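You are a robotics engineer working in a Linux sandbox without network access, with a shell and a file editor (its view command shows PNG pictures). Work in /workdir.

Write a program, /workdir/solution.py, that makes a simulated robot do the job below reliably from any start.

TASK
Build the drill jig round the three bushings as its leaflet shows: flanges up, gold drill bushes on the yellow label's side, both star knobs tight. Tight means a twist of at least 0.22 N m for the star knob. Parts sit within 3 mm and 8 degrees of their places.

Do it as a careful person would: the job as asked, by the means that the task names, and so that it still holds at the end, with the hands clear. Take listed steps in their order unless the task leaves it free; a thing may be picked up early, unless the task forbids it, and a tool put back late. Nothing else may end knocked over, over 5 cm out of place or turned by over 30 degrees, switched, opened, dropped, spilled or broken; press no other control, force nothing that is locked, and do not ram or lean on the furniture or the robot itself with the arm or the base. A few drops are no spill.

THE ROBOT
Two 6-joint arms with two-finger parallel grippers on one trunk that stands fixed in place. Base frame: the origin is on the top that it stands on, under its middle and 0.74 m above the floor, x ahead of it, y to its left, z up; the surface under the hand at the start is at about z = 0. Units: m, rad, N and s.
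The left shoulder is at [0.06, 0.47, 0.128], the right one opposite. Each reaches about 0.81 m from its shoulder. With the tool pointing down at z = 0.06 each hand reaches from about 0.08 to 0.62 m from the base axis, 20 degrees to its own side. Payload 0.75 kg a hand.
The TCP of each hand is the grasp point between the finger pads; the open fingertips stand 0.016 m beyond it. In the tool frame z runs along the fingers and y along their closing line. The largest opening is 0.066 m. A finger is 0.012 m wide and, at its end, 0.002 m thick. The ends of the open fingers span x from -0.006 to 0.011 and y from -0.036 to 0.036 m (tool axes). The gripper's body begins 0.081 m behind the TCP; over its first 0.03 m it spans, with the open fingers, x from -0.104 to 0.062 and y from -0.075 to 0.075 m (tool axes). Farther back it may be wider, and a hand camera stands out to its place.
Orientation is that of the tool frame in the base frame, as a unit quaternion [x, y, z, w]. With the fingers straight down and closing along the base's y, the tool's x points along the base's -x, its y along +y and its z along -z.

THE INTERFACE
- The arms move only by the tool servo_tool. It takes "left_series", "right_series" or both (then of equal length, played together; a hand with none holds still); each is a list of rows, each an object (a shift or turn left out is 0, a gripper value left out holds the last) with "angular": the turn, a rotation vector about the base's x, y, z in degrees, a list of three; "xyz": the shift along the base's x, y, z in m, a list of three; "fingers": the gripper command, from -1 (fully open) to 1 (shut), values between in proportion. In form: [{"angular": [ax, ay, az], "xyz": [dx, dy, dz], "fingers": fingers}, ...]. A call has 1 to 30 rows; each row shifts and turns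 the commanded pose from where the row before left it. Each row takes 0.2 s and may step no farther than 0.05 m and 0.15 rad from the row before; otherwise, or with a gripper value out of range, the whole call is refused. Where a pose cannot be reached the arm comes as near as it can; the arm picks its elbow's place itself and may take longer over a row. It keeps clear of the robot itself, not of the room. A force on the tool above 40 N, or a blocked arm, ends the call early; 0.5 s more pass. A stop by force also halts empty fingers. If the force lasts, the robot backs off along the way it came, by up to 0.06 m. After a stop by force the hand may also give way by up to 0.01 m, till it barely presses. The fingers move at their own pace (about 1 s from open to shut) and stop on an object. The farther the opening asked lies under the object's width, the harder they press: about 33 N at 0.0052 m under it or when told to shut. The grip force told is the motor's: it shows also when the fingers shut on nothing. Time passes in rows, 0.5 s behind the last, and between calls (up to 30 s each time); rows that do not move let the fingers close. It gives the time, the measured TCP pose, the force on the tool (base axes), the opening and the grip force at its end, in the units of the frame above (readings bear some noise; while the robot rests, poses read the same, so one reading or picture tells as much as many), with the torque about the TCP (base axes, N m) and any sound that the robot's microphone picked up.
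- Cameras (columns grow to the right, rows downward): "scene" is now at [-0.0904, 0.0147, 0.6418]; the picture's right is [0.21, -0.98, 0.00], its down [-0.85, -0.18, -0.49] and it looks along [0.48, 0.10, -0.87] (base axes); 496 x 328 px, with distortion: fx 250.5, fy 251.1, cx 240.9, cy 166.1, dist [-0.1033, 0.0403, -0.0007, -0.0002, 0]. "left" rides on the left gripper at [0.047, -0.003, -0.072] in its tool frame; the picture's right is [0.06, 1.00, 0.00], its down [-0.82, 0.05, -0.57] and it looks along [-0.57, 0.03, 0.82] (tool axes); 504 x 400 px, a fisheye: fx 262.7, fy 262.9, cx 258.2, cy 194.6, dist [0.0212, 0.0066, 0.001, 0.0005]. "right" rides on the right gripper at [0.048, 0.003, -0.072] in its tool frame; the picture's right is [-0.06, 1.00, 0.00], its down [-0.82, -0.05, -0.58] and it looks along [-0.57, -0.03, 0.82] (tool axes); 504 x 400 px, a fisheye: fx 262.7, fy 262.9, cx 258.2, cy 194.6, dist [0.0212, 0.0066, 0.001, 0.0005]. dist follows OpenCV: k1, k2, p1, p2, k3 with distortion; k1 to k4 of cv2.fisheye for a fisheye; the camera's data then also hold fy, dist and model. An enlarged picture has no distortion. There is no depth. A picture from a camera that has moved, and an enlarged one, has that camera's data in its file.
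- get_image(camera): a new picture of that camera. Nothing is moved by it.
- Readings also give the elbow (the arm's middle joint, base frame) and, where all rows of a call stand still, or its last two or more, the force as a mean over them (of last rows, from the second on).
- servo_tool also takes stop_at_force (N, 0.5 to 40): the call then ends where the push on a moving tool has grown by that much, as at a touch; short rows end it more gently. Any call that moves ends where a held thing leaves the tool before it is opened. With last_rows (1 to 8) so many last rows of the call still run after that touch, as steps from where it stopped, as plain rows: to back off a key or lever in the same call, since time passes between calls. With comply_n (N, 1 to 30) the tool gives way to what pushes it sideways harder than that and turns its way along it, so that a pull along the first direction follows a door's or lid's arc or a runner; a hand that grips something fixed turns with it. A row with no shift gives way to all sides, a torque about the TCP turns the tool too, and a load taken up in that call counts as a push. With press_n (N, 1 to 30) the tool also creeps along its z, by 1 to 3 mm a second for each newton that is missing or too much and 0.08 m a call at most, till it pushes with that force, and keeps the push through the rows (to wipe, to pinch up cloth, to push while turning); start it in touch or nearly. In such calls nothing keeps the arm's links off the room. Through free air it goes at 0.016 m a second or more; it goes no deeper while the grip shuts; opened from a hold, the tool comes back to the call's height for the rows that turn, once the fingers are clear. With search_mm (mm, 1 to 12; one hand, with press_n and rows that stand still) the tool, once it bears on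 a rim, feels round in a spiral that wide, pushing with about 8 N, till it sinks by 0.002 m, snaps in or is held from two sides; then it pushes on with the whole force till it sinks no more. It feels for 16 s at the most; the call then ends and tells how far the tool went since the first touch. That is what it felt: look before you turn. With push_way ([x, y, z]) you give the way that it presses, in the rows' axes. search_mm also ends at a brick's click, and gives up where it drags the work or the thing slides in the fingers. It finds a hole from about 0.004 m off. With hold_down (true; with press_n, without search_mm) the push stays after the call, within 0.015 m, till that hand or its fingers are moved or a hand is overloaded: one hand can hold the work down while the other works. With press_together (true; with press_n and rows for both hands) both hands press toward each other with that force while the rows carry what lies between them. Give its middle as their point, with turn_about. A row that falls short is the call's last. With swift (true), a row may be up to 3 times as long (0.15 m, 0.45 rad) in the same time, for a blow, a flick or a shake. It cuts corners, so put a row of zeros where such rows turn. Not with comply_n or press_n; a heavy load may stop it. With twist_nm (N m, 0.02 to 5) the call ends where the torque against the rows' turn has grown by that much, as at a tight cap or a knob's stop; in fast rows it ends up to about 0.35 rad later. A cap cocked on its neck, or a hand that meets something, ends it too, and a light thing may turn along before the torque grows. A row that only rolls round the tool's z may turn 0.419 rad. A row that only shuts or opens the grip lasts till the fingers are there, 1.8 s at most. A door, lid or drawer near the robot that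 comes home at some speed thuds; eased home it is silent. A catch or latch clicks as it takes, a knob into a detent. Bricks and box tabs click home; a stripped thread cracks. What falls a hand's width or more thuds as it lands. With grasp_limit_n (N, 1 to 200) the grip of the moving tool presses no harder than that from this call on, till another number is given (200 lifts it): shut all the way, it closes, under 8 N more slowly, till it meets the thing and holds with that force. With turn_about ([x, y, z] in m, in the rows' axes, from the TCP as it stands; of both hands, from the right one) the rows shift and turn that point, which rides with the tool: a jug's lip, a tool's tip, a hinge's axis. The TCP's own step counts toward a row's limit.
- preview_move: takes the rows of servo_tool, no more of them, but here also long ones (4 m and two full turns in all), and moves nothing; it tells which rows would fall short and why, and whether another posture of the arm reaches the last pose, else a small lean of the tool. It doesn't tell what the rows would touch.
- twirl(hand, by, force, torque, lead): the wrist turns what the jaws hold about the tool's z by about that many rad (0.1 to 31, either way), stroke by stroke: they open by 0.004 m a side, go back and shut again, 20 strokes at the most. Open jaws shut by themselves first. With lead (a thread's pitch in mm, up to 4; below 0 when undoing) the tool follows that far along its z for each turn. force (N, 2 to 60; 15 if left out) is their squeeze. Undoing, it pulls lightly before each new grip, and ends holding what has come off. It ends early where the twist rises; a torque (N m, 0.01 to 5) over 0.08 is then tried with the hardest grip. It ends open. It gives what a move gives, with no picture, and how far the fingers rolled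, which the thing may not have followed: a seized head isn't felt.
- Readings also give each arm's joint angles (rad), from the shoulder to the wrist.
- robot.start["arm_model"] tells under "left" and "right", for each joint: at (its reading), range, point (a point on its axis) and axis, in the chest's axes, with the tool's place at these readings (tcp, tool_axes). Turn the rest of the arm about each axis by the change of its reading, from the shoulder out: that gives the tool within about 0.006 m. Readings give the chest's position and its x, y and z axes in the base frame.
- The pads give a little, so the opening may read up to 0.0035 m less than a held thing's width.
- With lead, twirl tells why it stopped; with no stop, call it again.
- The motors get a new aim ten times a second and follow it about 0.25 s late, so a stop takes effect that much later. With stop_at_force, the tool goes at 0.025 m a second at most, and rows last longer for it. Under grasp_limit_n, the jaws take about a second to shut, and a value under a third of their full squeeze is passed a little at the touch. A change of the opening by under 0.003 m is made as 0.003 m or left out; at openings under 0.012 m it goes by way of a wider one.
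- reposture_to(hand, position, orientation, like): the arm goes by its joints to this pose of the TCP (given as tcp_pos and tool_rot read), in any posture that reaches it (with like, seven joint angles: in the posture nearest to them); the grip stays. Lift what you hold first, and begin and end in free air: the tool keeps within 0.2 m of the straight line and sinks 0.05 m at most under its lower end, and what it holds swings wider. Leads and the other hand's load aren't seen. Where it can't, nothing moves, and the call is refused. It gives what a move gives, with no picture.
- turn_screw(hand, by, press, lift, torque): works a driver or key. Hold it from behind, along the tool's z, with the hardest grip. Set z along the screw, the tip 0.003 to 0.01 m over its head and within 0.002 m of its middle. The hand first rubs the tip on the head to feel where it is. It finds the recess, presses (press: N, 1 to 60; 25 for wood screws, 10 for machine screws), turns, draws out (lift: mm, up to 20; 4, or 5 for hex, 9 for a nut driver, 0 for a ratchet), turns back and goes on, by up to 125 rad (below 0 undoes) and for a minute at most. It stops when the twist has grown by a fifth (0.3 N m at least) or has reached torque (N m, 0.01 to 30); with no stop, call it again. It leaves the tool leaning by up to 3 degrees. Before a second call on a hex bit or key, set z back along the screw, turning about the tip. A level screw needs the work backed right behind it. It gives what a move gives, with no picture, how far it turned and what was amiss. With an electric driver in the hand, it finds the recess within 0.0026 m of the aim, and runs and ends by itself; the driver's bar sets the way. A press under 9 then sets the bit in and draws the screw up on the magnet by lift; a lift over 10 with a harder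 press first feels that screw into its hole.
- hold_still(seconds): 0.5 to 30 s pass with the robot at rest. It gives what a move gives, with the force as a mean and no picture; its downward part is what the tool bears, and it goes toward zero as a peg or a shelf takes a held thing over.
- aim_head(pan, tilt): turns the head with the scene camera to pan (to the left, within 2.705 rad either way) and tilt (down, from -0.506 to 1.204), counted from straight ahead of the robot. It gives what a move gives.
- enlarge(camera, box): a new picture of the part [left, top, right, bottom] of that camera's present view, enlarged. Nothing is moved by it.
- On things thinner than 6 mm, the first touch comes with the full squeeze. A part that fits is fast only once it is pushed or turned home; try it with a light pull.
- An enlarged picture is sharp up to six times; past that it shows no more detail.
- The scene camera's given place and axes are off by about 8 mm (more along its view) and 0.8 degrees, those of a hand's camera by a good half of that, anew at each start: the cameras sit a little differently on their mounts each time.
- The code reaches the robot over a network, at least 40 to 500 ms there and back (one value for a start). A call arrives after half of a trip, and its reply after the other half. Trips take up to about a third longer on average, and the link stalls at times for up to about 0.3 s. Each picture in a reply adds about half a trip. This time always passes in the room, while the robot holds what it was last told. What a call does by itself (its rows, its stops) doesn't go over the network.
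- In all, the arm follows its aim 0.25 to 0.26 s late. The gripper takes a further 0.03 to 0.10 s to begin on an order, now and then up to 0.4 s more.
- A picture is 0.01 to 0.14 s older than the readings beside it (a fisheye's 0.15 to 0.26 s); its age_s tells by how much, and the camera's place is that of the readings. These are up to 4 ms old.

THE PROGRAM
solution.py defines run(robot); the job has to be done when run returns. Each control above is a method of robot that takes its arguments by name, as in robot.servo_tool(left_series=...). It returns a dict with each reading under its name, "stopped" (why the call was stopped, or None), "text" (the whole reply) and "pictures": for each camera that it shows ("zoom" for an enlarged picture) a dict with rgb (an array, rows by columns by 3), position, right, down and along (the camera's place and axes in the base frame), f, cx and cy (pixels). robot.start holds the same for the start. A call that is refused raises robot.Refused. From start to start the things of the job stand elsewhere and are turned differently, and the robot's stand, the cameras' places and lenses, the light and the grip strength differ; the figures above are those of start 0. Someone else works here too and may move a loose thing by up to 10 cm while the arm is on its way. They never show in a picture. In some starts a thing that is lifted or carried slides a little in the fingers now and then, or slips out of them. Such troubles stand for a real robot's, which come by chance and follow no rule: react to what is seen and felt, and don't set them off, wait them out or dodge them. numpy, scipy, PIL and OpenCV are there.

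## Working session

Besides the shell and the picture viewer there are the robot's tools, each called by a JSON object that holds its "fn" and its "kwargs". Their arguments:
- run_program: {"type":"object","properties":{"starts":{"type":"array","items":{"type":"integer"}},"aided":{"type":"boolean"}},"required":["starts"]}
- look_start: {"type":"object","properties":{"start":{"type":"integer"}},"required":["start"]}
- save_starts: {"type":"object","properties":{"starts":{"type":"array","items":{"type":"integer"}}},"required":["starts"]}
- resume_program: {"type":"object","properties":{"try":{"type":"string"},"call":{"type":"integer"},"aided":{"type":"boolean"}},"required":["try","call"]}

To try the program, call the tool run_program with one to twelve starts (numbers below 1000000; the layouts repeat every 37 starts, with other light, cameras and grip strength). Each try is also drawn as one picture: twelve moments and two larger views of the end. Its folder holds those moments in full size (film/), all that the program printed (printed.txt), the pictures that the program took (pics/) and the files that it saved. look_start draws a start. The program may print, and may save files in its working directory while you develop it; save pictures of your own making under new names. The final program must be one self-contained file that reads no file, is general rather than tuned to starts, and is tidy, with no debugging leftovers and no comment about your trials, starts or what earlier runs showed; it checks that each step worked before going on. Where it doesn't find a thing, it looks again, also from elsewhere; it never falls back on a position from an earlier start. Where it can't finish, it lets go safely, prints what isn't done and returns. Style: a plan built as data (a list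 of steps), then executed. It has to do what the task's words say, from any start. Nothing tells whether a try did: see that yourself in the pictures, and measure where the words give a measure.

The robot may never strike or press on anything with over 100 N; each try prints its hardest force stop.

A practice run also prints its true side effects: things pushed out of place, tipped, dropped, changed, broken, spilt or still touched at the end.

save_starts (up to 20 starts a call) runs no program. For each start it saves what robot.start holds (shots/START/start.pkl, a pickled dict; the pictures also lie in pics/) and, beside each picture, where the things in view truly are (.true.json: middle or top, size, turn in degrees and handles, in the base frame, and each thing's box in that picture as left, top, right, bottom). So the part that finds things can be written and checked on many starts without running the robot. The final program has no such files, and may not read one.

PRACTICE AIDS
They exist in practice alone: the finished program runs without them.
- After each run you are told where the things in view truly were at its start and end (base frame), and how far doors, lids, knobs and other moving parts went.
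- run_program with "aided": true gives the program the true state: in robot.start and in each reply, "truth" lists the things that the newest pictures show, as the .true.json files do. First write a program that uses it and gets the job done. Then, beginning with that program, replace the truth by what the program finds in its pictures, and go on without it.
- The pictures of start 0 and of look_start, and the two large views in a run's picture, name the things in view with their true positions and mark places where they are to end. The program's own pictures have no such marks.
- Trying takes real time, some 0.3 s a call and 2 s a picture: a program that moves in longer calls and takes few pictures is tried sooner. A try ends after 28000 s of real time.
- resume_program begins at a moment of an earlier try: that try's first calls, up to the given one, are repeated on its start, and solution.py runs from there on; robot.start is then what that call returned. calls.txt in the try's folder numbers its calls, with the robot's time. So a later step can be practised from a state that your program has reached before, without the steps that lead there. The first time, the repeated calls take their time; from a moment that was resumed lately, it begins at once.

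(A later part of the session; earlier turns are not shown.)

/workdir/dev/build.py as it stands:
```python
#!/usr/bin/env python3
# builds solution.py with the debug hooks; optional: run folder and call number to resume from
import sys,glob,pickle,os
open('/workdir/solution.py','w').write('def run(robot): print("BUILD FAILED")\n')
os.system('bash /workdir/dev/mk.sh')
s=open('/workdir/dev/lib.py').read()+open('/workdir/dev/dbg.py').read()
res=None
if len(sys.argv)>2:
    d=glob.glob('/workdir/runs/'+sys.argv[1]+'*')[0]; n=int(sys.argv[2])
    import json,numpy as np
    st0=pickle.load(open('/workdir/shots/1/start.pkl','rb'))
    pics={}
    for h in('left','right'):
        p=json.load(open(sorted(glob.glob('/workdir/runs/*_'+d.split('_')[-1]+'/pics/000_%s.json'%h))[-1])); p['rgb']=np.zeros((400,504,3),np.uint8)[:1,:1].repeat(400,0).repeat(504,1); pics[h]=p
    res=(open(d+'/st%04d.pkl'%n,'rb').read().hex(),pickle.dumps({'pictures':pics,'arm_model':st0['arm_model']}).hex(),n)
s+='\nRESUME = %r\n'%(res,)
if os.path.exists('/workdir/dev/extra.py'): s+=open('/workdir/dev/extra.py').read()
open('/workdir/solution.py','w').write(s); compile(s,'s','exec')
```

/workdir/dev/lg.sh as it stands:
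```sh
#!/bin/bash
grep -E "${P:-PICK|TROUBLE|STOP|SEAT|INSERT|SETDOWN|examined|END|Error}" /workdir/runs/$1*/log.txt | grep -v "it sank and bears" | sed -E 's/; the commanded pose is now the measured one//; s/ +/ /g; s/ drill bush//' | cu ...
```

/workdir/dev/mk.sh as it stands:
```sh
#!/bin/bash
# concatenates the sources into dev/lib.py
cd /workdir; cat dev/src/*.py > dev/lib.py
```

```bash
cd /workdir/dev; cat src/60_job*
```

```text
# ---------------------------------------------------------------- the plan

@dataclass(frozen=True)
class Step:
    """A skill of Job, applied to parts of one kind and their seats: x, y, z (mm) and yaw (degrees) on the base."""
    skill: str
    kind: Kind
    seats: tuple


KNOB_SEATS = tuple((x, 0, 81, 0) for x in STUDS)
PLAN = [
    Step("fit", SPIGOT, tuple((x, 0, 10, 0) for x in NESTS)),
    Step("fit", BUSHING, tuple((x, 0, 34, 0) for x in NESTS)),
    Step("fit", PILLAR, tuple((x, 0, 24, 0) for x in STUDS)),
    Step("fit", PLATE, ((0, 0, 60, 0),)),
    Step("fit", WASHER, tuple((x, 0, 72, -90) for x in STUDS)),
    Step("fit", KNOB, KNOB_SEATS),
    Step("tighten", KNOB, KNOB_SEATS),
    Step("fit", GOLD, tuple((x, -ROW, 61, 0) for x in NESTS)),
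    Step("fit", BLACK, tuple((x, ROW, 61, 0) for x in NESTS)),
]
LEAD = 1.25 * MM / (2 * np.pi)   # how far a knob sinks for each rad
STROKE = 4 * np.pi / 3           # four lobes
TIGHT = 0.4                      # N m as read, which includes the wrist's friction
SURE = 0.52                      # the score from which a thing counts as found
PATIENCE = 20                    # attempts that one step may take


def seat_pose(seat):
    return standing(*np.array(seat[:3]) * MM, np.radians(seat[3]))


def level(T, z=0.0):
    return standing(*T[:2, 3], z, yaw_of(T))


def reversed_pose(kind, T):
    """The pose of a thing that takes up the same room, but with its ends swapped."""
    middle = moved(T, kind.shape.middle)
    return pose(middle, np.pi * (T[:3, 1] if abs(T[2, 2]) > 0.9 else UP)) @ pose(-middle) @ T


def turned(T, angles, heights=(0,)):
    return [nudged(T, (0, 0, z * MM, 0, 0, np.radians(angle))) for z in heights for angle in angles]


# ---------------------------------------------------------------- the bench

class Bench:
    """What is known of the things on the bench, and the ways of getting about and looking at them."""

    def __init__(self, robot):
        self.robot = robot
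        self.arms = [Arm(robot, side) for side in ("left", "right")]
        self.scene_correction = pose()
        self.base, self.calibrated = None, False
        self.fixtures, self.loose, self.refuted = [], [], []
        self.fitted = {}    # (kind, seat): pose on the base

    def fitted_parts(self):
        return [Thing(kind, self.base.T @ T, 1.0) for (kind, _), T in self.fitted.items()]

    def things(self):
        return [self.base] + self.fixtures + self.loose + self.fitted_parts()

    def jig(self):
        return Group([(BASE.shape, pose())] + [(kind.shape, T) for (kind, _), T in self.fitted.items()])

    def wanted(self):
        return {step.kind: sum((step.kind, seat) not in self.fitted for seat in step.seats) for step in PLAN}

    def travel(self, arm, T):
        """Lifts the hand, crosses the bench clear of everything tall, and ends over T or at it."""
        load = (arm.hold, arm.held.kind) if arm.held else ()
        path = arm.rise(CRUISE - lowest(arm.tool(), *load))
        end = arm.posture(cruising(T, *load))
        room = Room(self.fixtures, self.arms)
        hulls = HAND + [member[0] for member in arm.fingers().members]
        if arm.held:
            hulls.append(Hull(moved(arm.hold, arm.held.kind.shape.bounds) / MM))
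        routes = [[end]]
        for x, y, z in ((0.28, 0.2, 0.18), (0.22, 0.12, 0.25), (0.3, 0.35, 0.25)):
            via = arm.posture(pose((x, np.sign(arm.shoulder[1]) * y, z), pointing(0)))
            routes.append([np.r_[via[:5], (path[-1][5] + end[5]) / 2], end])
        ways = []
        for stops in routes:
            way = [q for a, b in zip([path[-1]] + stops, stops) for q in arm.swing(a, b)]
            ways.append((min(min(room.gap(arm.tool(q), hulls, 0.25), arm.wall_gap(q) + 0.005) for q in way[::2]), way))
            if ways[-1][0] > 0.02:
                break
        arm.follow(path + max(ways, key=lambda way: way[0])[1])

    def park(self, *arms):
        for arm in arms:
            T = pose((0.33, 0.96 * arm.shoulder[1], 0.26), pointing(0))
            if norm(difference(arm.tool(), T)[:3]) > 0.03:
                self.travel(arm, T)

    def visit(self, arm, T):
        """Parks the other arm and brings this one to T."""
        self.park(*(other for other in self.arms if other is not arm))
        self.travel(arm, T)
        if norm(difference(arm.tool(), T)[:3]) > 0.008:
            arm.move(T)

    def viewpoints(self, arm, targets, distances):
        """Poses, high over the bench, from which the hand's camera looks at one of the targets."""
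        room, poses = Room(self.things(), self.arms), []
        for yaw, lean, target, distance in itertools.product(np.radians(ROUND[::2]), (-0.35, 0, 0.25), targets, distances):
            R = pointing(yaw, lean)
            tool = pose(target - R @ moved(arm.mount, UP * distance), R)
            if lowest(tool) > CRUISE and arm.strain(tool) < 0.5 and room.hand_gap(tool) >= 0.03:
                poses.append(tool)
        return poses

    def look_at(self, target, distances, away=None):
        """Brings a hand's camera to look down at a point, from the side that faces away. Gives the arm, or None."""
        options = [(arm, tool) for arm in self.arms for tool in self.viewpoints(arm, [target], distances)]
        if not options:
            return None

        def cost(option):
            arm, tool = option
            view = (tool @ arm.mount)[:3, 2]
            return view[2] + 0.3 * norm(tool[:3, 3] - arm.tool()[:3, 3]) + (0 if away is None else unit(view[:2]) @ away[:2])

        arm, tool = min(options, key=cost)
        self.visit(arm, tool)
        return arm

    def overview(self):
        """The scene camera's picture of the bench, and a sharper one stitched from enlargements."""
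        self.park(*self.arms)
        wide = Picture(self.robot.get_image(camera="scene")["pictures"]["scene"])
        wide.T = self.scene_correction @ wide.told
        bench = grid(np.linspace(-0.09, 0.66, 6), np.linspace(-0.62, 0.62, 6), [0])
        return wide, sharpened(self.robot, "scene", wide, bench, (4, 2))

    def find_base(self):
        """Finds the base and its label with the scene camera, turning the head if need be."""
        for pan, tilt in ((0, 1.1), (0.15, 1.0), (-0.15, 1.2)):
            self.robot.aim_head(pan=pan, tilt=tilt)
            wide, sharp = self.overview()
            masks = colours(sharp)
            fit = find_large(sharp, BASE, masks["green"], (0, 0, 0.015), (0,))
            T = label_side(sharp, masks["gold"], fit.T)
            if fit.support > 0.45 and T is not None:
                return wide, sharp, refine(sharp, BASE.shape, T, slack((5, 5, 6), (1, 1, 1)))
        raise Trouble("the base was not found")

    def find_fixtures(self, wide, sharp):
        fits = {LEAFLET: find_large(wide, LEAFLET, colours(wide)["blue"], (0.027, -0.103, 0.044), (np.pi / 2, -np.pi / 2)),
                RACK: find_large(sharp, RACK, colours(sharp)["wood"], (0, 0, 0.015), (0, np.pi / 2))}
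        found = [Thing(kind, level(fit.T)) for kind, fit in fits.items() if fit.support > 0.5]
        self.fixtures = found + [old for old in self.fixtures if all(old.kind is not new.kind for new in found)]

    def find_walls(self, wide):
        """Finds where, if at all, a wall shows beside the bench. It stands a little beyond the bench's edge."""
        wall = colours(wide)["beige"]
        for arm in self.arms:
            for y in np.arange(0.54, 0.8, 0.01):
                if share(wide, wall, grid(np.linspace(0.1, 0.55, 30), [np.sign(arm.shoulder[1]) * y], [0])) > 0.4:
                    break
            arm.wall = y + 0.04

    def guesses_in(self, picture, kinds, known, centre, reach):
        """Guesses at the parts of these kinds in a picture, other than the known ones."""
        plates = []
        picture.blockers += robot_solids(self.arms) + [(t.kind.shape, t.T) for t in self.fixtures if t.kind is LEAFLET]
        if PLATE in kinds:
            fit = find_large(picture, PLATE, colours(picture)["blue"], (0, 0, 0.01), (0,))
            flat = fit.T[2, 3] < 0.008 and lean_of(fit.T) < 0.06
            if fit.support > 0.55 and on_bench(fit.T[:3, 3]) and picture.visible(fit.T[None, :3, 3])[0]:
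                plates = [Thing(PLATE, level(fit.T) if flat else fit.T, fit.support)]
        return plates + find_small(picture, [kind for kind in SMALL if kind in kinds], known + plates, centre, reach)

    def examine(self, arm, thing):
        """The thing, either way round, as an enlarged picture from the hand shows it, scored by how well it fits."""
        kind = thing.kind
        picture = arm.look(None if kind is PLATE else thing.surroundings)
        turns = [0] if kind.alike is ROUND and abs(thing.T[2, 2]) > 0.9 else range(-12, 13, 3)
        fits = [(locate(picture, kind.shape, turned(T, turns, (-4, 2)), 0.018, slack((4, 4, 2), (0.4, 0.4, 4))), T)
                for T in [thing.T] + [reversed_pose(kind, thing.T)] * (180 in kind.pitches)]
        fit, T = max(fits, key=lambda result: result[0].support)
        turn = about_z(difference(fit.T, T)[5] * (len(turns) > 1))
        in_view = fit.count > 60 and picture.visible(moved(fit.T, kind.shape.cloud)).mean() > 0.55
        seen = Thing(kind, pose(fit.T[:3, 3], turn @ T[:3, :3]))
        taken = any(part.kind.shape is kind.shape and clash(seen, part) for part in self.fitted_parts())
        seen.score = fit.support * (in_view and not taken and true_to_colour(picture, kind, fit.T))
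        return seen

    def search(self, target, missing, known, hints):
        """The missing parts that a hand's camera makes sure of round a target."""
        arm, found = self.look_at(target, (0.25, 0.3, 0.35)), []
        if arm:
            guesses = self.guesses_in(arm.look(), missing, known, target, 0.2)
            guesses += [hint for hint in hints if norm(hint.middle - target) < 0.2]
            for guess in sorted(guesses, key=lambda guess: -guess.score)[:8]:
                if guess.score > 0.3 and not any(clash(guess, thing) and thing.score > 0.65 for thing in found):
                    found.append(self.examine(arm, guess))
        return [thing for thing in found if thing.score > SURE]

    def find_loose(self, sharp):
        """Finds the loose parts in the scene's picture, and looks with the hands for those that it leaves in doubt."""
        self.loose, wanted = [], self.wanted()
        guesses = self.guesses_in(sharp, [kind for kind in wanted if wanted[kind]], self.things(), np.zeros(2), np.inf)
        guesses = [guess for guess in guesses if not any(
            guess.kind is old.kind and norm(guess.middle - old.middle) < 0.008
            and abs(lean_of(guess.T) - lean_of(old.T)) < 0.1 for old in self.refuted)]
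        targets = list(grid((0.08, 0.28, 0.48), (-0.45, -0.15, 0.15, 0.45), [0.012]))
        while True:
            self.loose = likeliest(guesses, wanted)
            doubtful = [thing for thing in self.loose if thing.score < SURE]
            missing = [kind for kind in wanted if sum(t.kind is kind and t.score >= SURE for t in self.loose) < wanted[kind]]
            if not targets or not missing:
                return
            hints = np.array([thing.middle for thing in doubtful + self.refuted[-1:]] or [self.base.T[:3, 3]])
            target = targets.pop(int(np.argmin([norm(hints - target).min() for target in targets])))
            guesses += self.search(target, missing, [thing for thing in self.things() if thing not in doubtful], doubtful)

    def calibrate_arms(self):
        """Calibrates the hands' cameras on the fingers, and the arms on widely differing views of the base."""
        sightings, rough = [], self.base.T
        for arm in self.arms:
            poses = self.viewpoints(arm, moved(rough, [(-0.05, 0, 0.02), (0.05, 0, 0.02)]), (0.25, 0.3))
            mounted, count = False, 0
            for tool in varied(arm, poses, 5, 3):
                self.visit(arm, tool)
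                picture = arm.look()
                mounted = mounted or fit_mount(arm, picture)
                guesses = turned(self.base.T, np.linspace(-5, 5, 7), (-12, 0, 12))
                fit = locate(picture, BASE.shape, guesses, 0.045, slack((10, 10, 10), (2, 2, 2)))
                if mounted and fit.support > 0.5:
                    sightings.append(sighting(arm, fit))
                    self.base.T, count = calibrate(self.arms, sightings, rough), count + 1
                if count == 5:
                    break
            if count < 3:
                raise Trouble(f"the {arm.side} hand's camera did not find the base")

    def get_ready(self):
        """Finds the base, calibrates both arms and all cameras on it, and then finds the parts."""
        for arm in self.arms:
            arm.spread(OPENING)
        wide, sharp, seen = self.find_base()
        self.base = Thing(BASE, level(seen.T))
        self.find_fixtures(wide, sharp)
        self.calibrate_arms()
        self.scene_correction = scene_correction(sharp, seen, self.base.T) @ self.scene_correction
        wide.T = sharp.T = self.scene_correction @ wide.told
        self.calibrated = True
        self.find_walls(wide)
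        self.find_fixtures(wide, sharp)
        self.find_loose(sharp)

    def survey(self):
        """Finds everything afresh."""
        wide, sharp = self.overview()
        doubt = slack((4, 4, 3), (0.5, 0.5, 2))
        here = locate(sharp, self.jig(), [self.base.T], 0.008, doubt)
        anywhere = locate(sharp, self.jig(), turned(self.base.T, range(-45, 46, 3)), 0.12, doubt)
        if anywhere.support > here.support + 0.15:
            self.base.T = level(anywhere.T)
        self.find_fixtures(wide, sharp)
        self.find_loose(sharp)

    def sight_jig(self, arm, reach, closely=False):
        """Where the hand's camera sees the jig."""
        picture = arm.look()
        if arm.held:
            picture.blockers.append((arm.held.kind.shape, arm.tool() @ arm.hold))
        guesses = turned(self.base.T, np.linspace(-1.8, 1.8, 5) if reach > 0.01 else [0])
        fit = locate(picture, self.jig(), guesses, reach, slack((3, 3, 2), (0.4, 0.4, 1)))
        if fit.support < 0.35:
            raise Trouble("the jig is not where it was")
        if closely:
            sharp = sharpened(self.robot, arm.side, picture, picture.on_level(picture.outline(self.jig(), fit.T)[1], 0), (1, 3))
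            fit = locate(sharp, self.jig(), turned(fit.T, (-0.5, 0, 0.5)), 0.002, slack((2, 2, 2), (0.4, 0.4, 1)))
        self.base.T = level(fit.T)
        return fit.T

    def sight_held(self, arm):
        """Measures how the held thing sits in the fingers, and tells whether it was seen there."""
        kind, T = arm.held.kind, arm.tool() @ arm.hold
        shape = kind.shape
        picture = arm.look(None if kind is PLATE else moved(T, shape.middle + 1.3 * (shape.bounds - shape.middle)))
        tool, pinch = arm.tool(), pose(np.array(kind.pinch) * MM)

        def best(tilts, depths, reach, doubt):
            guesses = [tool @ pinch @ pose(UP * z * MM, (0, np.radians(tilt), 0)) @ inverse(pinch) @ arm.hold
< truncated lines 294-368 >
...ly the joints that leave its height alone."""
        times = np.linspace(0, 1, 28)
        radii = width * np.minimum(0.3 + times, 1) * np.minimum(8 * (1 - times), 1)
        swings = np.c_[2 * np.sin(22 * times), np.zeros((28, 3)), 5 * np.cos(22 * times), 6 * np.sin(13 * times)]
        self.arm.follow(list(self.arm.posture(self.tool(height)) + swings * radii[:, None]), free=False)


class Job(Bench):
    """The skills that carry out the plan."""

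    def __init__(self, robot):
        super().__init__(robot)
        self.tight = set()

    def open_seats(self, step):
        done = self.fitted if step.skill == "fit" else self.tight
        return [seat for seat in step.seats if (step.kind, seat) not in done]

    def pick(self, move):
        """Looks at the thing from close by, pinches it and lifts it a little."""
        arm, thing, kind = move.arm, move.thing, move.thing.kind
        width, waist = thing.waist(move.grip)
        arm.spread(max(move.opening, 0.05))
        self.visit(arm, move.grip @ pose(-UP * APPROACH * (1.5 if kind is PLATE else 1)))
        seen = self.examine(arm, thing)
        if seen.score < 0.4 or seen.T[:3, 2] @ thing.T[:3, 2] < 0:
            self.refuted.append(thing)
            raise Trouble(f"the {kind.name} does not lie as expected")
        grip = seen.T @ inverse(thing.T) @ move.grip
        thing.T = seen.T
        if abs(arm.width - move.opening) > 0.004:
            arm.spread(move.opening)
        arm.move(grip @ pose(-UP * 0.025))
        arm.move(grip, 0.01)
        if not arm.settle(grip):
            raise Trouble(f"the fingers met something at the {kind.name}")
        thing.T = facing(thing, arm.tool())
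        hold = inverse(arm.tool()) @ thing.T
        arm.spread(0)
        if abs(arm.width - (width - 1) * MM) > 4.5 * MM:
            raise Trouble(f"the fingers missed the {kind.name}")
        arm.held, arm.hold = thing, shifted(hold, [0, -moved(hold, waist)[1], 0])
        self.loose.remove(thing)
        arm.doubt += 3 * (kind is PLATE)
        arm.move(shifted(arm.tool(), UP * 0.025), 0.012)

    def let_go(self, arm, lift=0.03):
        arm.spread(min(arm.width + 0.012, OPENING))
        arm.held, arm.doubt = None, arm.doubt + 1
        arm.move(shifted(arm.tool(), UP * 0.02), 0.008)
        arm.follow(arm.rise(lift - 0.02))

    def set_down(self, arm, T):
        """Puts the held thing down on the bench, in the pose T."""
        thing = arm.held
        self.travel(arm, T @ inverse(arm.hold))
        planned = arm.hold
        self.sight_held(arm)
        tool = T @ inverse(arm.hold)
        if arm.strain(tool) == np.inf or moved(tool, HAND_CORNERS)[:, 2].min() < 0.005:
            tool = shifted(T @ inverse(planned), T[:3, 3] - (T @ inverse(planned) @ arm.hold)[:3, 3])
        arm.move(shifted(tool, UP * 0.02))
        arm.move(shifted(tool, UP * 0.007), 0.008)
        for depth in (2, 6, 10):
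            arm.move(shifted(tool, -UP * depth * MM), 0.003, free=False)
            if arm.tool()[2, 3] - tool[2, 3] > (2.5 - depth) * MM:
                break
        thing.T = shifted(T, (arm.tool() @ arm.hold - T)[:3, 3] * [1, 1, 0])
        self.loose.append(thing)
        self.let_go(arm)

    def insert(self, arm, place):
        """Brings the held part into its place on the base, and tells whether it went in."""
        kind, target = arm.held.kind, Target(arm, self.base.T, place)
        side = np.sign(target.jig[:3, 1] @ (arm.shoulder - target.jig[:3, 3]))
        self.travel(arm, target.tool(target.entry + 0.02, (0, 0.07 * side * (kind is PLATE))))
        target.jig = self.sight_jig(arm, 0.025, kind is PLATE)
        if not self.sight_held(arm):
            raise Trouble(f"the {kind.name} was not seen in the fingers")
        arm.move(target.tool(target.entry + 0.02))
        if kind is PLATE:
            return self.thread_plate(arm, target)
        target.jig = self.sight_jig(arm, 0.005)
        return self.start_knob(arm, target) if kind is KNOB else self.push_home(arm, target)

    def push_home(self, arm, target):
        """Lowers a part into its hole or onto its pin, feeling for that if the part does not find it by itself."""
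        target.hover()
        target.lower(target.entry - 0.008)
        if target.error()[2] > target.entry - 0.004:
            arm.press(10, search_mm=5)
        if target.error()[2] > target.entry - 0.004:
            return False
        if target.error()[2] > 0.002:
            slot = target.place[:2, 0] * MM
            target.lower(-0.003, slot if arm.held.kind is WASHER else np.clip(target.error()[:2], -0.003, 0.003) / 2)
        if target.error()[2] > 0.003:
            arm.press(12)
        return target.error()[2] < 0.007 and norm(target.error()[:2]) < 0.007

    def start_knob(self, arm, target):
        """Sets a knob on its stud and gives it a first stroke."""
        target.place = target.place @ standing(0, 0, 0, round((arm.roll + STROKE / 2) / (np.pi / 3)) * np.pi / 3)
        arm.follow(arm.swing(arm.q, arm.posture(target.tool(target.entry + 0.02))))
        target.hover()
        target.lower(target.entry - 0.005)
        return arm.twist(STROKE, twist_nm=0.15)

    def thread_plate(self, arm, target):
        """Eases the plate onto both studs. It swivels between the pads and jams if it tilts, so its ends are watched."""
        def ends():
            self.sight_held(arm)
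            return target.ends()[:, 2]

        lag, hold = target.hover(), arm.hold
        shallow = target.entry - 0.005 - lag
        target.lower(shallow)
        for width in (0.004, 0.006, 0.008, 0.005, 0.007, 0.009, None):
            heights = ends()
            if np.ptp(heights) < 0.004 and heights.max() > target.entry - 0.003:
                target.lower(shallow - 0.003)
                heights = ends()
            if heights.max() < target.entry - 0.003:
                break
            if not width or norm(difference(arm.hold, hold)[3:]) > 0.13:
                return False
            target.wiggle(shallow, width if np.ptp(heights) < 0.005 else 0.65 * width)
        for _ in range(5):
            if heights.max() < 0.003 or np.ptp(heights) > 0.007:
                break
            target.lower(max(heights.mean() - 0.006, -0.002) - lag, np.clip(target.error()[:2], -0.002, 0.002))
            heights = ends()
        return True

    def check_seat(self, arm, kind, seat):
        """Looks whether a part sits in its seat, and takes note of it."""
        jig, seen = self.sight_seat(arm, kind, seat)
        error = difference(seen.T, seat_pose(seat))
        if seen.score < 0.4:
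            return False
        self.loose = [thing for thing in self.loose if thing.kind is not kind or not clash(thing, Thing(kind, jig @ seen.T))]
        if norm(error[:2]) < 2.5 * MM and (kind is KNOB or error[2] < 3 * MM) and (kind is not WASHER or abs(error[5]) < 0.1):
            self.fitted[kind, seat] = seen.T if kind is KNOB else seat_pose(seat)
        else:
            self.loose.append(Thing(kind, jig @ seen.T))
        return True

    def fit(self, step):
        """Makes the next move that the step's parts need: into a seat, or out of the way."""
        kind, centre = step.kind, self.base.T[:3, 3]
        goals = {seat: self.base.T @ seat_pose(seat) for seat in self.open_seats(step)}
        parts = sorted((thing for thing in self.loose if thing.kind is kind),
                       key=lambda t: (not level_under(t.middle, [self.base]), not t.upright, -t.score))
        if not parts:
            raise Trouble(f"no {kind.name} was found")
        move = kind is PLATE and self.making_room(parts[0]) or self.next_move(parts, list(goals.values()), centre)
        with move.arm.trying(move.grip):
            self.pick(move)
        with move.arm.trying(move.release):
            self.deliver(move, next((seat for seat, goal in goals.items() if goal is move.goal), None))

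    def deliver(self, move, seat):
        """Brings the part that was picked into a seat or, without one, to its free place."""
        arm, kind = move.arm, move.thing.kind
        if seat is None:
            self.set_down(arm, move.end)
            return
        place = seat_pose(seat) @ inverse(move.goal) @ move.end
        if not any(self.insert(arm, place) for _ in range(1 if kind is PLATE else 3)):
            raise Trouble(f"the {kind.name} did not go home")
        self.let_go(arm, 0.055)
        if not self.check_seat(arm, kind, seat):
            raise Trouble(f"the {kind.name} was not seen in its seat")

    def making_room(self, plate):
        """A move that puts aside a part which is on or at the plate, or which the finished jig would shut in."""
        def aside(part, more=()):
            return route(self.arms, self.things() + list(more), part, [], self.base.T[:3, 3])

        finished = [Thing(step.kind, self.base.T @ seat_pose(seat)) for step in PLAN for seat in step.seats]
        for part in (thing for thing in self.loose if thing is not plate):
            rides = level_under(part.middle, [plate], 0.012)
            if (rides or level_under(part.middle, [self.base], 0.06)) and (move := aside(part)):
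                later = None if rides else aside(part, finished)
                if not later or later.cost > move.cost + EASY:
                    return move
        return None

    def next_move(self, parts, goals, centre):
        for part in parts:
            move = route(self.arms, self.things(), part, goals, centre)
            if move:
                return move
        for part in parts:
            move = clearing(self.arms, self.things(), self.loose, part, goals, centre)
            if move:
                return move
        self.refuted += parts
        raise Trouble(f"no {parts[0].kind.name} can be reached")

    def tighten(self, step):
        """Turns a knob down its stud, stroke by stroke, till it is tight."""
        seat = self.open_seats(step)[0]
        knob, centre = Thing(KNOB, self.base.T @ self.fitted[KNOB, seat]), self.base.T[:3, 3]
        options = [(arm, gripping(knob, pointing(yaw))) for arm in self.arms for yaw in np.radians(ROUND)]
        arm, tool = min(options, key=lambda o: o[0].strain(o[1]) + 10 * o[1][:2, 0] @ (centre[:2] - knob.T[:2, 3]))
        arm.shunned.append(tool)
        arm.spread(0.056)
        self.visit(arm, shifted(tool, UP * 0.055))
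        jig, seen = self.sight_seat(arm, KNOB, seat)
        if seen.score < 0.4:
            del self.fitted[KNOB, seat]
            raise Trouble("the star knob is not on its stud")
        knob.T = level(jig @ seen.T, (jig @ seen.T)[2, 3])
        to_go = (seen.T[2, 3] - seat[2] * MM) / LEAD
        for _ in range(18):
            grips = [gripping(knob, pointing(yaw_of(knob.T) + turn)) for turn in np.radians(KNOB.holds)]
            grip = min(grips, key=lambda T: abs(arm.sign * arm.posture(T)[5] + STROKE / 2))
            arm.wind_back(grip)
            if not arm.settle(grip):
                raise Trouble("the fingers met something at the star knob")
            arm.spread(0)
            if abs(arm.width - KNOB.width * MM) > 4 * MM:
                raise Trouble("the fingers missed the star knob")
            before = arm.roll
            free = arm.twist(STROKE, 0.4 if to_go > STROKE + 8 else 0.148, twist_nm=0.15)
            tight = not free and self.pull_tight(arm)
            angle = arm.roll - before
            knob.T, to_go = knob.T @ standing(0, 0, -LEAD * angle * (to_go > 0), -angle), to_go - angle
            if tight:
                break
            arm.spread(0.049)
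        self.let_go(arm, 0.055)
        self.visit(arm, shifted(tool, UP * 0.05))
        _, seen = self.sight_seat(arm, KNOB, seat)
        self.fitted[KNOB, seat] = seen.T
        if not tight or seen.T[2, 3] - seat[2] * MM > 4 * MM:
            raise Trouble("the star knob did not come tight on its washer")
        self.tight.add((KNOB, seat))

    def pull_tight(self, arm):
        """Turns on in small steps, and tells whether the twist has reached its mark."""
        step = 0.03
        for _ in range(14):
            if arm.roll > 2.85 or not arm.twist(step):
                return False
            if arm.torque() > TIGHT:
                return True
            step = np.clip(0.7 * (TIGHT - arm.torque()), 0.03, 0.1)
        return False

    def empty_hands(self):
        """Puts back what the hands still hold, opens them and lifts them."""
        for arm in self.arms:
            if arm.held:
                arm.play([{"fingers": 1}])
                if arm.width > 0.005:
                    self.set_down(arm, arm.held.T)
                arm.held = None
            if lowest(arm.tool()) < CRUISE - 0.01:
                arm.spread(min(arm.width + 0.012, OPENING))
                arm.follow(arm.rise(CRUISE - lowest(arm.tool())))
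            arm.spread(OPENING)

    def recover(self, step):
        """Gets back to a known state: hands empty, everything found afresh, the step's open seats looked at."""
        self.empty_hands()
        self.survey()
        if step.skill == "fit" and len([t for t in self.loose if t.kind is step.kind and not level_under(t.middle, [self.base])]) < len(self.open_seats(step)):
            for seat in self.open_seats(step):
                arm = self.look_at(moved(self.base.T, seat_pose(seat)[:3, 3] + UP * 0.01), (0.16, 0.2, 0.24))
                if arm:
                    self.check_seat(arm, step.kind, seat)

    def next_step(self):
        return next((step for step in PLAN if self.open_seats(step)), None)

    def carry_out(self):
        """Works through the plan, starting afresh after each trouble, till it is done or a step has had its attempts."""
        attempts, troubled = dict.fromkeys(PLAN, 0), False
        while (step := self.next_step()) and attempts[step] < PATIENCE:
            attempts[step] += 1
            try:
                if not self.calibrated:
                    self.get_ready()
                elif troubled:
                    self.recover(step)
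                troubled = False
                if self.open_seats(step):
                    getattr(self, step.skill)(step)
            except (Trouble, self.robot.Refused, ValueError) as trouble:
                troubled = True
                print(f"Trying again: {trouble}.")

    def finish(self):
        """Leaves the hands empty and clear of the work, and tells what is not done."""
        for _ in range(3):
            with contextlib.suppress(Trouble, self.robot.Refused):
                self.empty_hands()
                self.park(*self.arms)
                break
        for step in PLAN:
            if self.open_seats(step):
                print(f"Not done: {step.skill} {step.kind.name} ({len(self.open_seats(step))} of {len(step.seats)}).")


def run(robot):
    job = Job(robot)
    try:
        job.carry_out()
    finally:
        job.finish()
```

```bash
cd /workdir/dev; sed -n 290,372p src/60_job.py
```

```text
        tool, pinch = arm.tool(), pose(np.array(kind.pinch) * MM)

        def best(tilts, depths, reach, doubt):
            guesses = [tool @ pinch @ pose(UP * z * MM, (0, np.radians(tilt), 0)) @ inverse(pinch) @ arm.hold
                       for tilt in tilts for z in depths]
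            return locate(picture, shape, guesses, reach, slack((2, 0.5, 2), (1, doubt, 2), tool))

        fit = best([0], (-3, 0, 3), 0.005, 2)
        if fit.support < 0.48:
            slid = best(range(-30, 31, 6), range(-14, 7, 4), 0.009, 4)
            fit = slid if slid.support > fit.support + 0.04 else fit
        if fit.support > 0.3:
            arm.hold = inverse(tool) @ fit.T
        return fit.support > 0.3

    def sight_seat(self, arm, kind, seat):
        """The pose, on the base, of the part that the hand's camera sees at a seat, and how well it fits."""
        known = self.fitted.pop((kind, seat), None)
        try:
            shape, place = kind.shape, seat_pose(seat)
            picture = arm.look()
            both = Group([(self.jig(), pose())] + [(shape, place if known is None else known)] * (kind is not KNOB))
            picture.blockers += [(shape, self.base.T @ shifted(place, UP * z * MM)) for z in (0, 9) if kind is KNOB]
            jig = locate(picture, both, [self.base.T], 0.01, slack((3, 3, 2), (0.4, 0.4, 1))).T
            if kind is not PLATE:
                picture = arm.look(Thing(kind, jig @ place).surroundings)
            picture.blockers.append((self.jig(), jig))
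        finally:
            if known is not None:
                self.fitted[kind, seat] = known
        options = [turned(jig @ place, range(0, 60, 3), (0, 2.5, 5, 7.5)) if kind is KNOB else [jig @ place]]
        if kind.upturned and kind is not KNOB:
            options.append(turned(reversed_pose(kind, jig @ place), [0], (0, kind.entry)))
        doubt = slack((1, 1, 2 if kind is KNOB else 1), (0.3, 0.3, 3))
        fit = max([locate(picture, shape, guesses, 0.004, doubt) for guesses in options], key=lambda fit: fit.support)
        return jig, Thing(kind, inverse(jig) @ fit.T, fit.support * true_to_colour(picture, kind, fit.T))


# ---------------------------------------------------------------- the job

@dataclass
class Target:
    """The place, on the jig as last seen, to which an arm brings the part that it holds."""
    arm: Arm
    jig: np.ndarray
    place: np.ndarray

    @property
    def entry(self):
        return self.arm.held.kind.entry * MM

    def tool(self, height, offset=(0, 0)):
        """The tool's pose with the part so high over its place."""
        return self.jig @ shifted(self.place, (*offset, height)) @ inverse(self.arm.hold)

    def error(self, point=(0, 0, 0)):
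        """How far a point of the part is from its place, in the jig's axes."""
        return moved(inverse(self.jig) @ self.arm.tool() @ self.arm.hold, point) - moved(self.place, point)

    def ends(self):
        """That error at both ends of the part's underside."""
        return np.array([self.error((x, 0, 0)) for x in 0.85 * self.arm.held.kind.shape.bounds[[0, -1], 0]])

    def hover(self):
        """Comes down in steps till the part is centred just over its entry. Gives how far it trails in height."""
        for height in np.array([12, 7, 3, 9, 5, 2.5, 9, 5, 2.5]) * MM:
            self.arm.move(self.tool(self.entry + height), 0.01)
            if height < 4 * MM and norm(self.ends()[:, :2]).max() < 1.4 * MM:
                break
        lag = self.error()[2] - self.entry - height
        if lag > 6 * MM:
            raise Trouble("the hand met something over the jig")
        return np.clip(0.8 * lag, -0.002, 0.003)

    def lower(self, height, offset=(0, 0)):
        self.arm.move(self.tool(height, offset), 0.004, free=False)

    def wiggle(self, height, width):
        """Circles the part about its place and swings it, with only the joints that leave its height alone."""
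        times = np.linspace(0, 1, 28)
        radii = width * np.minimum(0.3 + times, 1) * np.minimum(8 * (1 - times), 1)
        swings = np.c_[2 * np.sin(22 * times), np.zeros((28, 3)), 5 * np.cos(22 * times), 6 * np.sin(13 * times)]
        self.arm.follow(list(self.arm.posture(self.tool(height)) + swings * radii[:, None]), free=False)
```

```bash
cd /workdir/dev; cat src/25_parts.py; cat dbg.py
```

```text
# ---------------------------------------------------------------- the things on the bench (mm)

ROUND = tuple(range(0, 360, 15))


@dataclass(frozen=True, eq=False)
class Kind:
    """A kind of thing. Its frame has z up from its foot."""
    name: str
    shape: Shape
    colour: str
    painted: tuple = (0, 99)   # heights between which it has that colour
    width: float = 0           # between the fingers that hold it
    grip: float = 0            # height at which they hold it
    lying: tuple = ()          # that width and height when it lies on its side
    upturned: tuple = ()       # and when it stands on its head
    pinch: tuple = (3.5, 0, 12)  # where in the tool's frame that point then lies
    holds: tuple = ROUND       # yaws of the hand to the thing, in degrees, at which they can
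    side_holds: tuple = ()     # further yaws that will do for putting it aside
    alike: tuple = ROUND       # yaws at which it looks the same
    pitches: tuple = (0,)      # leans, in degrees, at which it can rest
    entry: float = 0           # how far over its seat it begins to engage


@dataclass(eq=False)
class Thing:
    kind: Kind
    T: np.ndarray
    score: float = 0.0

    @property
    def middle(self):
        return moved(self.T, self.kind.shape.middle)

    @property
    def upright(self):
        return lean_of(self.T) < 0.3

    def endways(self, R):
        """Whether fingers with the axes R close along its axis."""
        return abs(R[:3, 1] @ self.T[:3, 2]) > 0.9

    def waist(self, R):
        """Its width (mm) between fingers with the axes R, and the point of its own frame at which they hold it."""
        if self.endways(R):
            return 2 * self.kind.shape.middle[2] / MM, self.kind.shape.middle
        other = () if self.upright else self.kind.upturned if lean_of(self.T) > 2.7 else self.kind.lying
        width, height = other or (self.kind.width, self.kind.grip)
        return width, UP * height * MM

    @property
    def surroundings(self):
        return self.middle + (self.kind.shape.high[0] + 0.012) * grid((-1, 1), (-1, 1), (-0.5, 0.5))


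def box(xs, ys, zs):
    return grid(xs, ys, zs).tolist()


def leaflet_shape():
    """A folded card whose front rises from the y axis and leans towards +x."""
    def spot(across, up):
        return up * np.sin(0.55), across, up * np.cos(0.55)
    corners = [spot(y, up) for y in (-212, 212) for up in (0, 300)] + [(310, -212, 0), (310, 212, 0)]
    lines = [(spot(y, 0), spot(y, 300)) for y in (-212, 212)] + [(spot(-212, up), spot(212, up)) for up in (0, 300)]
    return Hull(corners, lines)


STUDS, NESTS, ROW = (-115, 115), (-62, 0, 62), 18
LABEL = [(-30.2, -39.1), (30.2, -39.1), (30.2, -25.5), (-30.2, -25.5)]
SOLE = Slab((280, 80, 24), 6, 0.45, [(x, 0, 6.15) for x in NESTS], 0.6, LABEL)
STUD = Lathe([(0, 0), (3.9, 0), (3.9, 65.2), (3.1, 66), (0, 66)])
DRILL_BUSH = Lathe([(2, 0), (3.6, 0), (4.35, 0.75), (4.35, 11), (7.5, 11), (7.5, 20), (6.5, 21), (3.4, 21), (2, 19.6)])

BASE = Kind("base", Group([(SOLE, pose())] + [(STUD, standing(x * MM, 0, SOLE.height)) for x in STUDS]), "green")
RACK = Kind("rack", Slab((150, 140, 22), 6, 1, [(x, y, 5.3) for x in (-50, 0, 50) for y in (-47.5, 0, 47.5)], 1), "wood")
LEAFLET = Kind("leaflet", leaflet_shape(), "blue")
PLATE = Kind("plate", Slab((270, 56, 12), 3, 0.5, [(x, 0, 4.3) for x in STUDS]
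                           + [(x, y, 4.55) for x in NESTS for y in (-ROW, ROW)], 0.8),
             "blue", width=56, grip=7.5, holds=(0, 180), alike=(0, 180), entry=30)
SPIGOT = Kind("spigot", Lathe([(0, 0), (4.9, 0), (6.1, 1.2), (6.1, 14), (11.5, 14), (12, 14.5), (12, 23.4), (11.45, 23.95),
                               (7.75, 23.95), (7.75, 41.95), (5.7, 44), (0, 44)]),
              "black", (15, 23), width=15.5, grip=33, lying=(15.5, 37), upturned=(12.2, 7),
              pitches=(0, 103, 90, 180), entry=14)
BUSHING = Kind("bushing", Lathe([(7.9, 0), (14.05, 0), (14.05, 20.45), (22, 20.45), (22, 25.2), (21.2, 26), (9.45, 26),
                                 (7.9, 24.45)]), "grey", width=44, grip=21, upturned=(28.1, 9),
               pitches=(0, 69, 180), entry=20)
PILLAR = Kind("pillar", Lathe([(4.25, 0), (11, 0), (11, 35.45), (10.45, 36), (5.55, 36), (4.25, 34.7)]),
              "grey", width=22, grip=25, pitches=(0, 90), entry=66)
WASHER = Kind("washer", Washer([(0, 0), (17, 0), (17, 8), (16, 9), (0, 9)]), "grey", width=34, grip=7,
              holds=tuple(a + b for a in (0, 180) for b in (-45, -22, 0, 22, 45)),
              side_holds=tuple(a + b for a in (0, 180) for b in (-72, -60, -33, -11, 11, 33, 60, 72)), alike=(0,), entry=18)
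KNOB = Kind("star knob", Knob(Lathe([(0, 0), (8.8, 0), (8.8, 16), (0, 16)]), 19.8, 2.05, 1.8, 26), "red", (16, 26),
            width=37, grip=21, upturned=(17.6, 6), pinch=(0, 0, 7), holds=ROUND[::4], alike=ROUND[::4],
            pitches=(0, 64, 90, 180), entry=9)
GOLD, BLACK = (Kind(colour + " drill bush", DRILL_BUSH, colour, width=15, grip=17.5, upturned=(15, 14),
                    pitches=(0, 90, 180), entry=11) for colour in ("gold", "black"))
SMALL = (SPIGOT, BUSHING, PILLAR, WASHER, KNOB, GOLD, BLACK)


def post(radius, height, lean=0):
    return Hull([(x + lean * z, y, z) for x, y, _ in arc(radius, 0, radius / 2)[0] for z in (0, height)])


POLE_LEAN = -0.25
POLE = Group([(post(60, 40), pose()), (post(28, 450, POLE_LEAN), pose())])
ARM_FOOT = Group([(post(112, 22), pose()), (post(60, 170), pose())])
ELBOW_CORNERS = grid((-32, 85), (-70, 70), (270, 325)) * MM   # in the upper arm's frame


# ---------------------------------------------------------------- the gripper (mm, in the tool's frame)

OPENING = 66 * MM
HAND = [Hull(box((-35, 35), (-78, 78), (-125, -75))),
        Hull(box((-104, 0), (-35, 35), [-81]) + box((-125, 0), (-35, 35), (-160, -111))),
        Hull(box((0, 60), (-20, 20), [-62]) + box((0, 75), (-20, 20), (-120, -85))),
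        Hull(box((-42, 42), (-42, 42), (-240, -120)))]
HAND_CORNERS = np.vstack([hull.corners for hull in HAND])
# Points of the hand, each with the distance that the robot keeps between it and the middle of the arm's foot.
KEEP_OFF = np.array([(0, 34, -40, 147), (0, -34, -40, 147), (0, 47, -92, 150), (0, -47, -92, 150),
                     (-82, 0, -186, 169), (35, 0, -113, 143)]) * MM


@lru_cache(maxsize=None)
def fingers(narrow, wide):
    """The room that the fingers sweep between two openings."""
    hulls = []
    for s in (-1, 1):
        def section(xs, inner, outer, z):
            return box(xs, (s * (narrow / 2 + inner), s * (wide / 2 + outer)), [z])
        tip, waist = section((-0.5, 9.5), 0, 0.53, 16.9), section((-17.6, 19.06), 4.73, 20.6, -30)
        shin = np.add(0.32 * np.array(tip[3]), 0.68 * np.array(waist[3]))
        hulls.append(Hull(tip + waist, [(tip[0], tip[2]), (tip[0], waist[0]), (tip[3], shin)]))
        hulls.append(Hull(waist + section((-27, 29), 6, 27, -45) + section((-27, 29), 7.5, 27, -75)))
    return Group([(hull, pose()) for hull in hulls])


# ======== development only
import pickle, time, traceback, os
np.set_printoptions(precision=2, suppress=True, linewidth=200)
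_LOG = open("log.txt", "w"); _J = []; _N = [0]; _CALL = [0]; _T = [0.0]
def log(*a):
    print("[%d]" % _CALL[0], *a, file=_LOG, flush=True)
def _draw(pic, items, name):
    im = np.ascontiguousarray(pic.rgb[..., ::-1]).copy()
    for shape, T in items:
        for u in pic.outline(shape, T, 6)[1]:
            cv2.circle(im, tuple(np.round(u * 8).astype(int)), 6, (0, 255, 0), -1, cv2.LINE_AA, 3)
    cv2.putText(im, name, (4, 16), 0, .5, (255, 0, 255), 1)
    cv2.imwrite("o%04d.jpg" % _CALL[0], im, [1, 88])
_locate = locate
def locate(picture, shape, guesses, reach, doubt):
    fit = _locate(picture, shape, guesses, reach, doubt)
    who = traceback.extract_stack(limit=2)[0].name
    d = difference(fit.T, guesses[len(guesses) // 2])
    if who == "<genexpr>": return fit
    log("   see", who, "sup %.2f n %d" % (fit.support, fit.count), "d", d[:3] * 1e3, np.degrees(d[3:]))
    _draw(picture, [(shape, fit.T)], "%d %s %.2f" % (_CALL[0], who, fit.support))
    return fit
_fit_mount = fit_mount
def fit_mount(arm, picture):
    m = arm.mount; r = _fit_mount(arm, picture)
    log("   MOUNT", r, "%.2f" % refine(picture, arm.fingers(), arm.tool(), slack((.1,) * 3, (.01,) * 3), (1.5,)).support if 0 else "", (m[:3, :3].T @ difference(arm.mount, m)[:3] * 1e3).round()); return r
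def _wrap(cls, name, before=None, after=None, result=None):
    f = getattr(cls, name)
    def g(self, *a, **k):
        if before: before(self, *a, **k)
        r = f(self, *a, **k)
        if after: after(self, *a, **k)
        if result: result(self, r, *a, **k)
        return r
    setattr(cls, name, g)
def _moved(self, T, step=0, free=True):
    d = difference(self.tool() @ (self.hold if self.held else pose()), T @ (self.hold if self.held else pose()))
    log("      move z %.1f" % (T[2, 3] * 1e3), "err", d[:3] * 1e3, np.degrees(d[3:]), "F", np.array(self.reply[self.side + "_force"]).round())
_wrap(Arm, "move", after=_moved)
_wrap(Arm, "wind_back", after=_moved)
_wrap(Arm, "spread", after=lambda s, w: log("      spread %.1f -> %.1f" % (w * 1e3, s.width * 1e3), s.reply[s.side + "_finger_force"]))
def _where(a):
    j = _J[-1]; T = inverse(j.base.T) @ a.tool() @ (a.hold if a.held else pose())
    return "at %s tilt %s yaw %.1f F %s" % (T[:3, 3] * 1e3, np.degrees(T[:2, 2]), np.degrees(yaw_of(T)), np.array(a.reply[a.side + "_force"]).round())
_wrap(Arm, "press", before=lambda s, f, **k: log("      PRESS from", _where(s)), after=lambda s, f, **k: log("      PRESS", f, k, _where(s)))
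_wrap(Arm, "twist", after=lambda s, a, *r, **k: log("      twist %.2f roll %.2f Tz %.2f w %.1f" % (a, s.roll, s.torque(), s.width * 1e3), _where(s)))
def _mv(m):
    return "%s %s at %s pitch %.0f lean %.2f yaw %.0f -> %s cost %.2f open %.0f" % (m.arm.side, m.thing.kind.name, (m.thing.middle * 1e3).round(), np.degrees(lean_of(m.thing.T)), -np.arcsin(np.clip(m.grip[2, 0], -1, 1)), np.degrees(yaw_of(m.grip)), (m.end[:3, 3] * 1e3).round(), m.cost, m.opening * 1e3)
_wrap(Job, "pick", before=lambda s, m: log("PICK t=%.0f" % _T[0], _mv(m)))
_wrap(Job, "insert", result=lambda s, r, a, p: log(" INSERT", r, (p[:3, 3] * 1e3).round(), _where(a)))
_wrap(Job, "set_down", before=lambda s, a, T: log(" SETDOWN"))
_wrap(Job, "tighten", before=lambda s, st: log("TIGHTEN"))
_wrap(Job, "let_go", before=lambda s, a, *r: log("  release", _where(a)))
_wrap(Job, "sight_held", after=lambda s, a: log("   hold", moved(a.hold, a.held.waist(a.tool())[1]) * 1e3, "axis", np.degrees(a.hold[:2, 2]), _where(a) if a.held.kind is PLATE else ""))
_wrap(Job, "sight_seat", result=lambda s, r, a, k, seat: log("  SEAT", k.name, "%.2f" % r[1].score, difference(r[1].T, seat_pose(seat))[:3] * 1e3, "%.1f" % np.degrees(difference(r[1].T, seat_pose(seat))[5])))
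def _loose(s, p):
    _draw(p, [(t.kind.shape, t.T) for t in s.things()], "survey")
    log("LOOSE", len(s.loose), "of", sum(s.wanted().values()), "; ".join("%s %s %.0f %.2f" % (t.kind.name[:5], (t.middle * 1e3).round(), np.degrees(lean_of(t.T)), t.score) for t in s.loose))
_wrap(Job, "find_loose", after=_loose)
_wrap(Job, "guesses_in", result=lambda s, r, p, kinds, k, c, reach: log("  guesses", c, "; ".join("%s %s %.0f %.2f" % (t.kind.name[:5], (t.middle * 1e3).round(), np.degrees(lean_of(t.T)), t.score) for t in r if t.score > 0.3) if reach is not np.inf else len(r)))
_wrap(Job, "examine", result=lambda s, r, a, t: log("   examined", t.kind.name, (r.middle * 1e3).round(), "%.0f %.2f -> %.2f" % (np.degrees(lean_of(t.T)), t.score, r.score)))
_LOOKS = {}
def _looked(a, *r):
    _LOOKS[_CALL[0]] = (a.side, a.q, a.width, a.hold if a.held else None); pickle.dump(_LOOKS, open("looks.pkl", "wb"))
_wrap(Arm, "look", after=_looked)
_affirm = Arm.affirm
def affirm(self):
    q = self.q.copy(); t = _T[0]; _affirm(self)
    log("      affirm", "BIG" if np.abs(self.q - q).max() > 0.004 else "", ((self.q - q) * 1e3).round(), "bias", (self.bias * 1e3).round(), "%.1f s" % (_T[0] - t))
Arm.affirm = affirm
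_follow = Arm.follow
def follow(self, path, free=True):
    try: _follow(self, path, free)
    except Trouble:
        log("      q", self.q, "wanted", path[-1], "err", difference(self.tool(), self.tool(path[-1])) * 1e3); raise
Arm.follow = follow
_wrap(Job, "get_ready", after=lambda s: log("READY base", s.base.T[:2, 3] * 1e3, np.degrees(yaw_of(s.base.T)), [a.wall for a in s.arms], [a.errors * 1e3 for a in s.arms]))
_wrap(Job, "__init__", after=lambda s, r: _J.append(s))
_wrap(Trouble, "__init__", before=lambda s, *a: log("TROUBLE", *a))
_KINDS = [BASE, RACK, LEAFLET, PLATE, *SMALL]
def _state(job):
    th = lambda t: t and (_KINDS.index(t.kind), t.T, t.score)
    return dict(base=th(job.base), fixtures=[th(t) for t in job.fixtures], loose=[th(t) for t in job.loose], fitted=[(_KINDS.index(k), s, T) for (k, s), T in job.fitted.items()], corr=job.scene_correction,
                tight=[s for _, s in job.tight], refuted=[th(t) for t in job.refuted],
                arms=[dict(errors=a.errors, mount=a.mount, bias=a.bias, way=a.way, aim=a.aim, shoulder=a.shoulder, upper=a.upper, doubt=a.doubt, wall=a.wall) for a in job.arms])
def _restore(job, st):
    th = lambda t: Thing(_KINDS[t[0]], t[1], t[2])
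    job.base = th(st["base"]); job.fixtures = [th(t) for t in st["fixtures"]]; job.loose = [th(t) for t in st["loose"]]
    job.fitted = {(_KINDS[f[0]], f[1]): f[2] if len(f) > 2 else seat_pose(f[1]) for f in st["fitted"]}; job.scene_correction = st["corr"]
    job.tight = {(KNOB, s) for s in st.get("tight", [])}; job.refuted = [th(t) for t in st.get("refuted", [])]
    for a, d in zip(job.arms, st["arms"]): a.__dict__.update(d)
def _save(s, step):
    log("STATE"); pickle.dump(_state(s), open("st%04d.pkl" % _CALL[0], "wb"))
_wrap(Job, "fit", before=_save); _wrap(Job, "tighten", before=_save)
class _Robot:
    def __init__(self, r): self._r = r
    def __getattr__(self, name):
        f = getattr(self._r, name)
        if name in ("start", "Refused"): return f
        def g(**k):
            _CALL[0] += 1
            try: r = f(**k)
            except self._r.Refused as e:
                log("REFUSED", name, e); raise
            _T[0] = r.get("clock", _T[0])
            extra = [l for l in r["text"].split("\n") if l and not l.startswith(("clock", "left_", "right_", "chest", "head pan", "stopped", "stops so far", "hardest press")) and "joints allow" not in l]
            if r.get("stopped") or (extra and name not in ("get_image", "enlarge")): log("     ", name, "STOP:", r.get("stopped"), extra)
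            return r
        return g
_run = run
def run(robot):
    r = _Robot(robot); t0 = time.time()
    if RESUME:
        class R2(_Robot):
            start = dict(robot.start)
        st0 = pickle.loads(bytes.fromhex(RESUME[1])); R2.start.update(st0); r = R2(robot)
        def ready(job):
            _restore(job, pickle.loads(bytes.fromhex(RESUME[0]))); _CALL[0] = RESUME[2]; job.calibrated = True
        Job.get_ready = ready
    try:
        _run(r)
    except BaseException as e:
        log(traceback.format_exc()[-1500:]); print("EXC", repr(e))
    j = _J[-1]
    log("END fitted", len(j.fitted), "real %.0f s" % (time.time() - t0)); print("fitted", len(j.fitted), "tight", len(j.tight), "real %.0f s" % (time.time() - t0))
```

```bash
cd /workdir/dev; P=STATE N=60 ./lg.sh 048_start29 | tail -30; python3 build.py 048_start29 594; tail -c 300 ../solution.py
```

```text
[50] STATE
[76] STATE
[102] STATE
[128] STATE
[155] STATE
[185] STATE
[215] STATE
[241] STATE
[259] STATE
[287] STATE
[318] STATE
[353] STATE
[381] STATE
[399] STATE
[429] STATE
[457] STATE
[486] STATE
[538] STATE
[594] STATE
[622] STATE
[649] STATE
[675] STATE
[702] STATE
[729] STATE
9428898989898989896568665d9428473fd4f5c28f5c28f647bfc14e3bcd35a858473fc0db8bac710cb36568685d94285d942847bff000000000000047bf43a92a30553261473f7e4f765fd8adac655d942847bf43a92a30553261473fefff2e48e8a71e47bf84e3bcd35a8588655d942847bf7e4f765fd8adac47bf84e3bcd35a858847bfefff2e48e8a71e65657575752e', 594)
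```

{"fn": "resume_program", "kwargs": {"try": "048_start29", "call": 594}}

```text
start 29: the program ran to its end; ended at 1481 s after 232 calls; force stops 0; side effects: none; picture: runs/049_start29/film.png
truly, at the start (base frame, m): jig base middle [0.32, -0.039, 0.045], turned 83.0 degrees; locating spigot middle [0.375, -0.452, 0.022], turned 72.0 degrees; undrilled bushing middle [0.077, 0.241, 0.013], turned 60.0 degrees; gold drill bush middle [0.484, -0.069, 0.011], turned 111.0 degrees; black drill bush middle [0.276, -0.209, 0.011], turned 119.0 degrees; locating spigot middle [0.035, -0.224, 0.022], turned 29.0 degrees; undrilled bushing middle [0.381, 0.258, 0.013], turned -133.0 degrees; gold drill bush middle [0.123, -0.09, 0.023], turned -96.0 degrees; black drill bush middle [0.401, -0.039, 0.011], turned -98.0 degrees; locating spigot middle [0.146, -0.169, 0.022], turned -11.0 degrees; undrilled bushing middle [0.571, 0.26, 0.013], turned 114.0 degrees; gold drill bush middle [0.428, -0.389, 0.011], turned -164.0 degrees; black drill bush middle [0.225, -0.213, 0.011], turned -75.0 degrees; bush plate middle [0.148, 0.009, 0.006], turned 76.0 degrees; spacer pillar middle [0.218, 0.191, 0.018], turned 135.0 degrees; slotted washer middle [0.303, 0.26, 0.005], turned -176.0 degrees
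truly, at the end (base frame, m): jig base middle [0.32, -0.039, 0.045], turned 83.0 degrees; undrilled bushing middle [0.328, 0.023, 0.047], turned 68.0 degrees; gold drill bush middle [0.338, -0.041, 0.072], turned 167.0 degrees; black drill bush middle [0.295, -0.098, 0.072], turned 114.0 degrees; gold drill bush middle [0.346, 0.021, 0.072], turned 123.0 degrees; black drill bush middle [0.303, -0.036, 0.072], turned -60.0 degrees; gold drill bush middle [0.331, -0.102, 0.072], turned -96.0 degrees; black drill bush middle [0.31, 0.025, 0.072], turned -69.0 degrees; bush plate middle [0.32, -0.039, 0.066], turned 83.0 degrees; slotted washer middle [0.333, 0.075, 0.077], turned 83.0 degrees; spacer pillar middle [0.306, -0.153, 0.042], turned 44.0 degrees; slotted washer middle [0.306, -0.153, 0.077], turned 84.0 degrees; star knob middle [0.334, 0.075, 0.094], turned 24.0 degrees; star knob middle [0.306, -0.153, 0.094], turned -35.0 degrees; bush block middle [0.295, -0.3, 0.011], turned -90.0 degrees; vee block middle [0.63, 0.42, 0.023], turned -80.0 degrees
Trying again: the gold drill bush does not lie as expected.
fitted 19 tight 2 real 607 s
```

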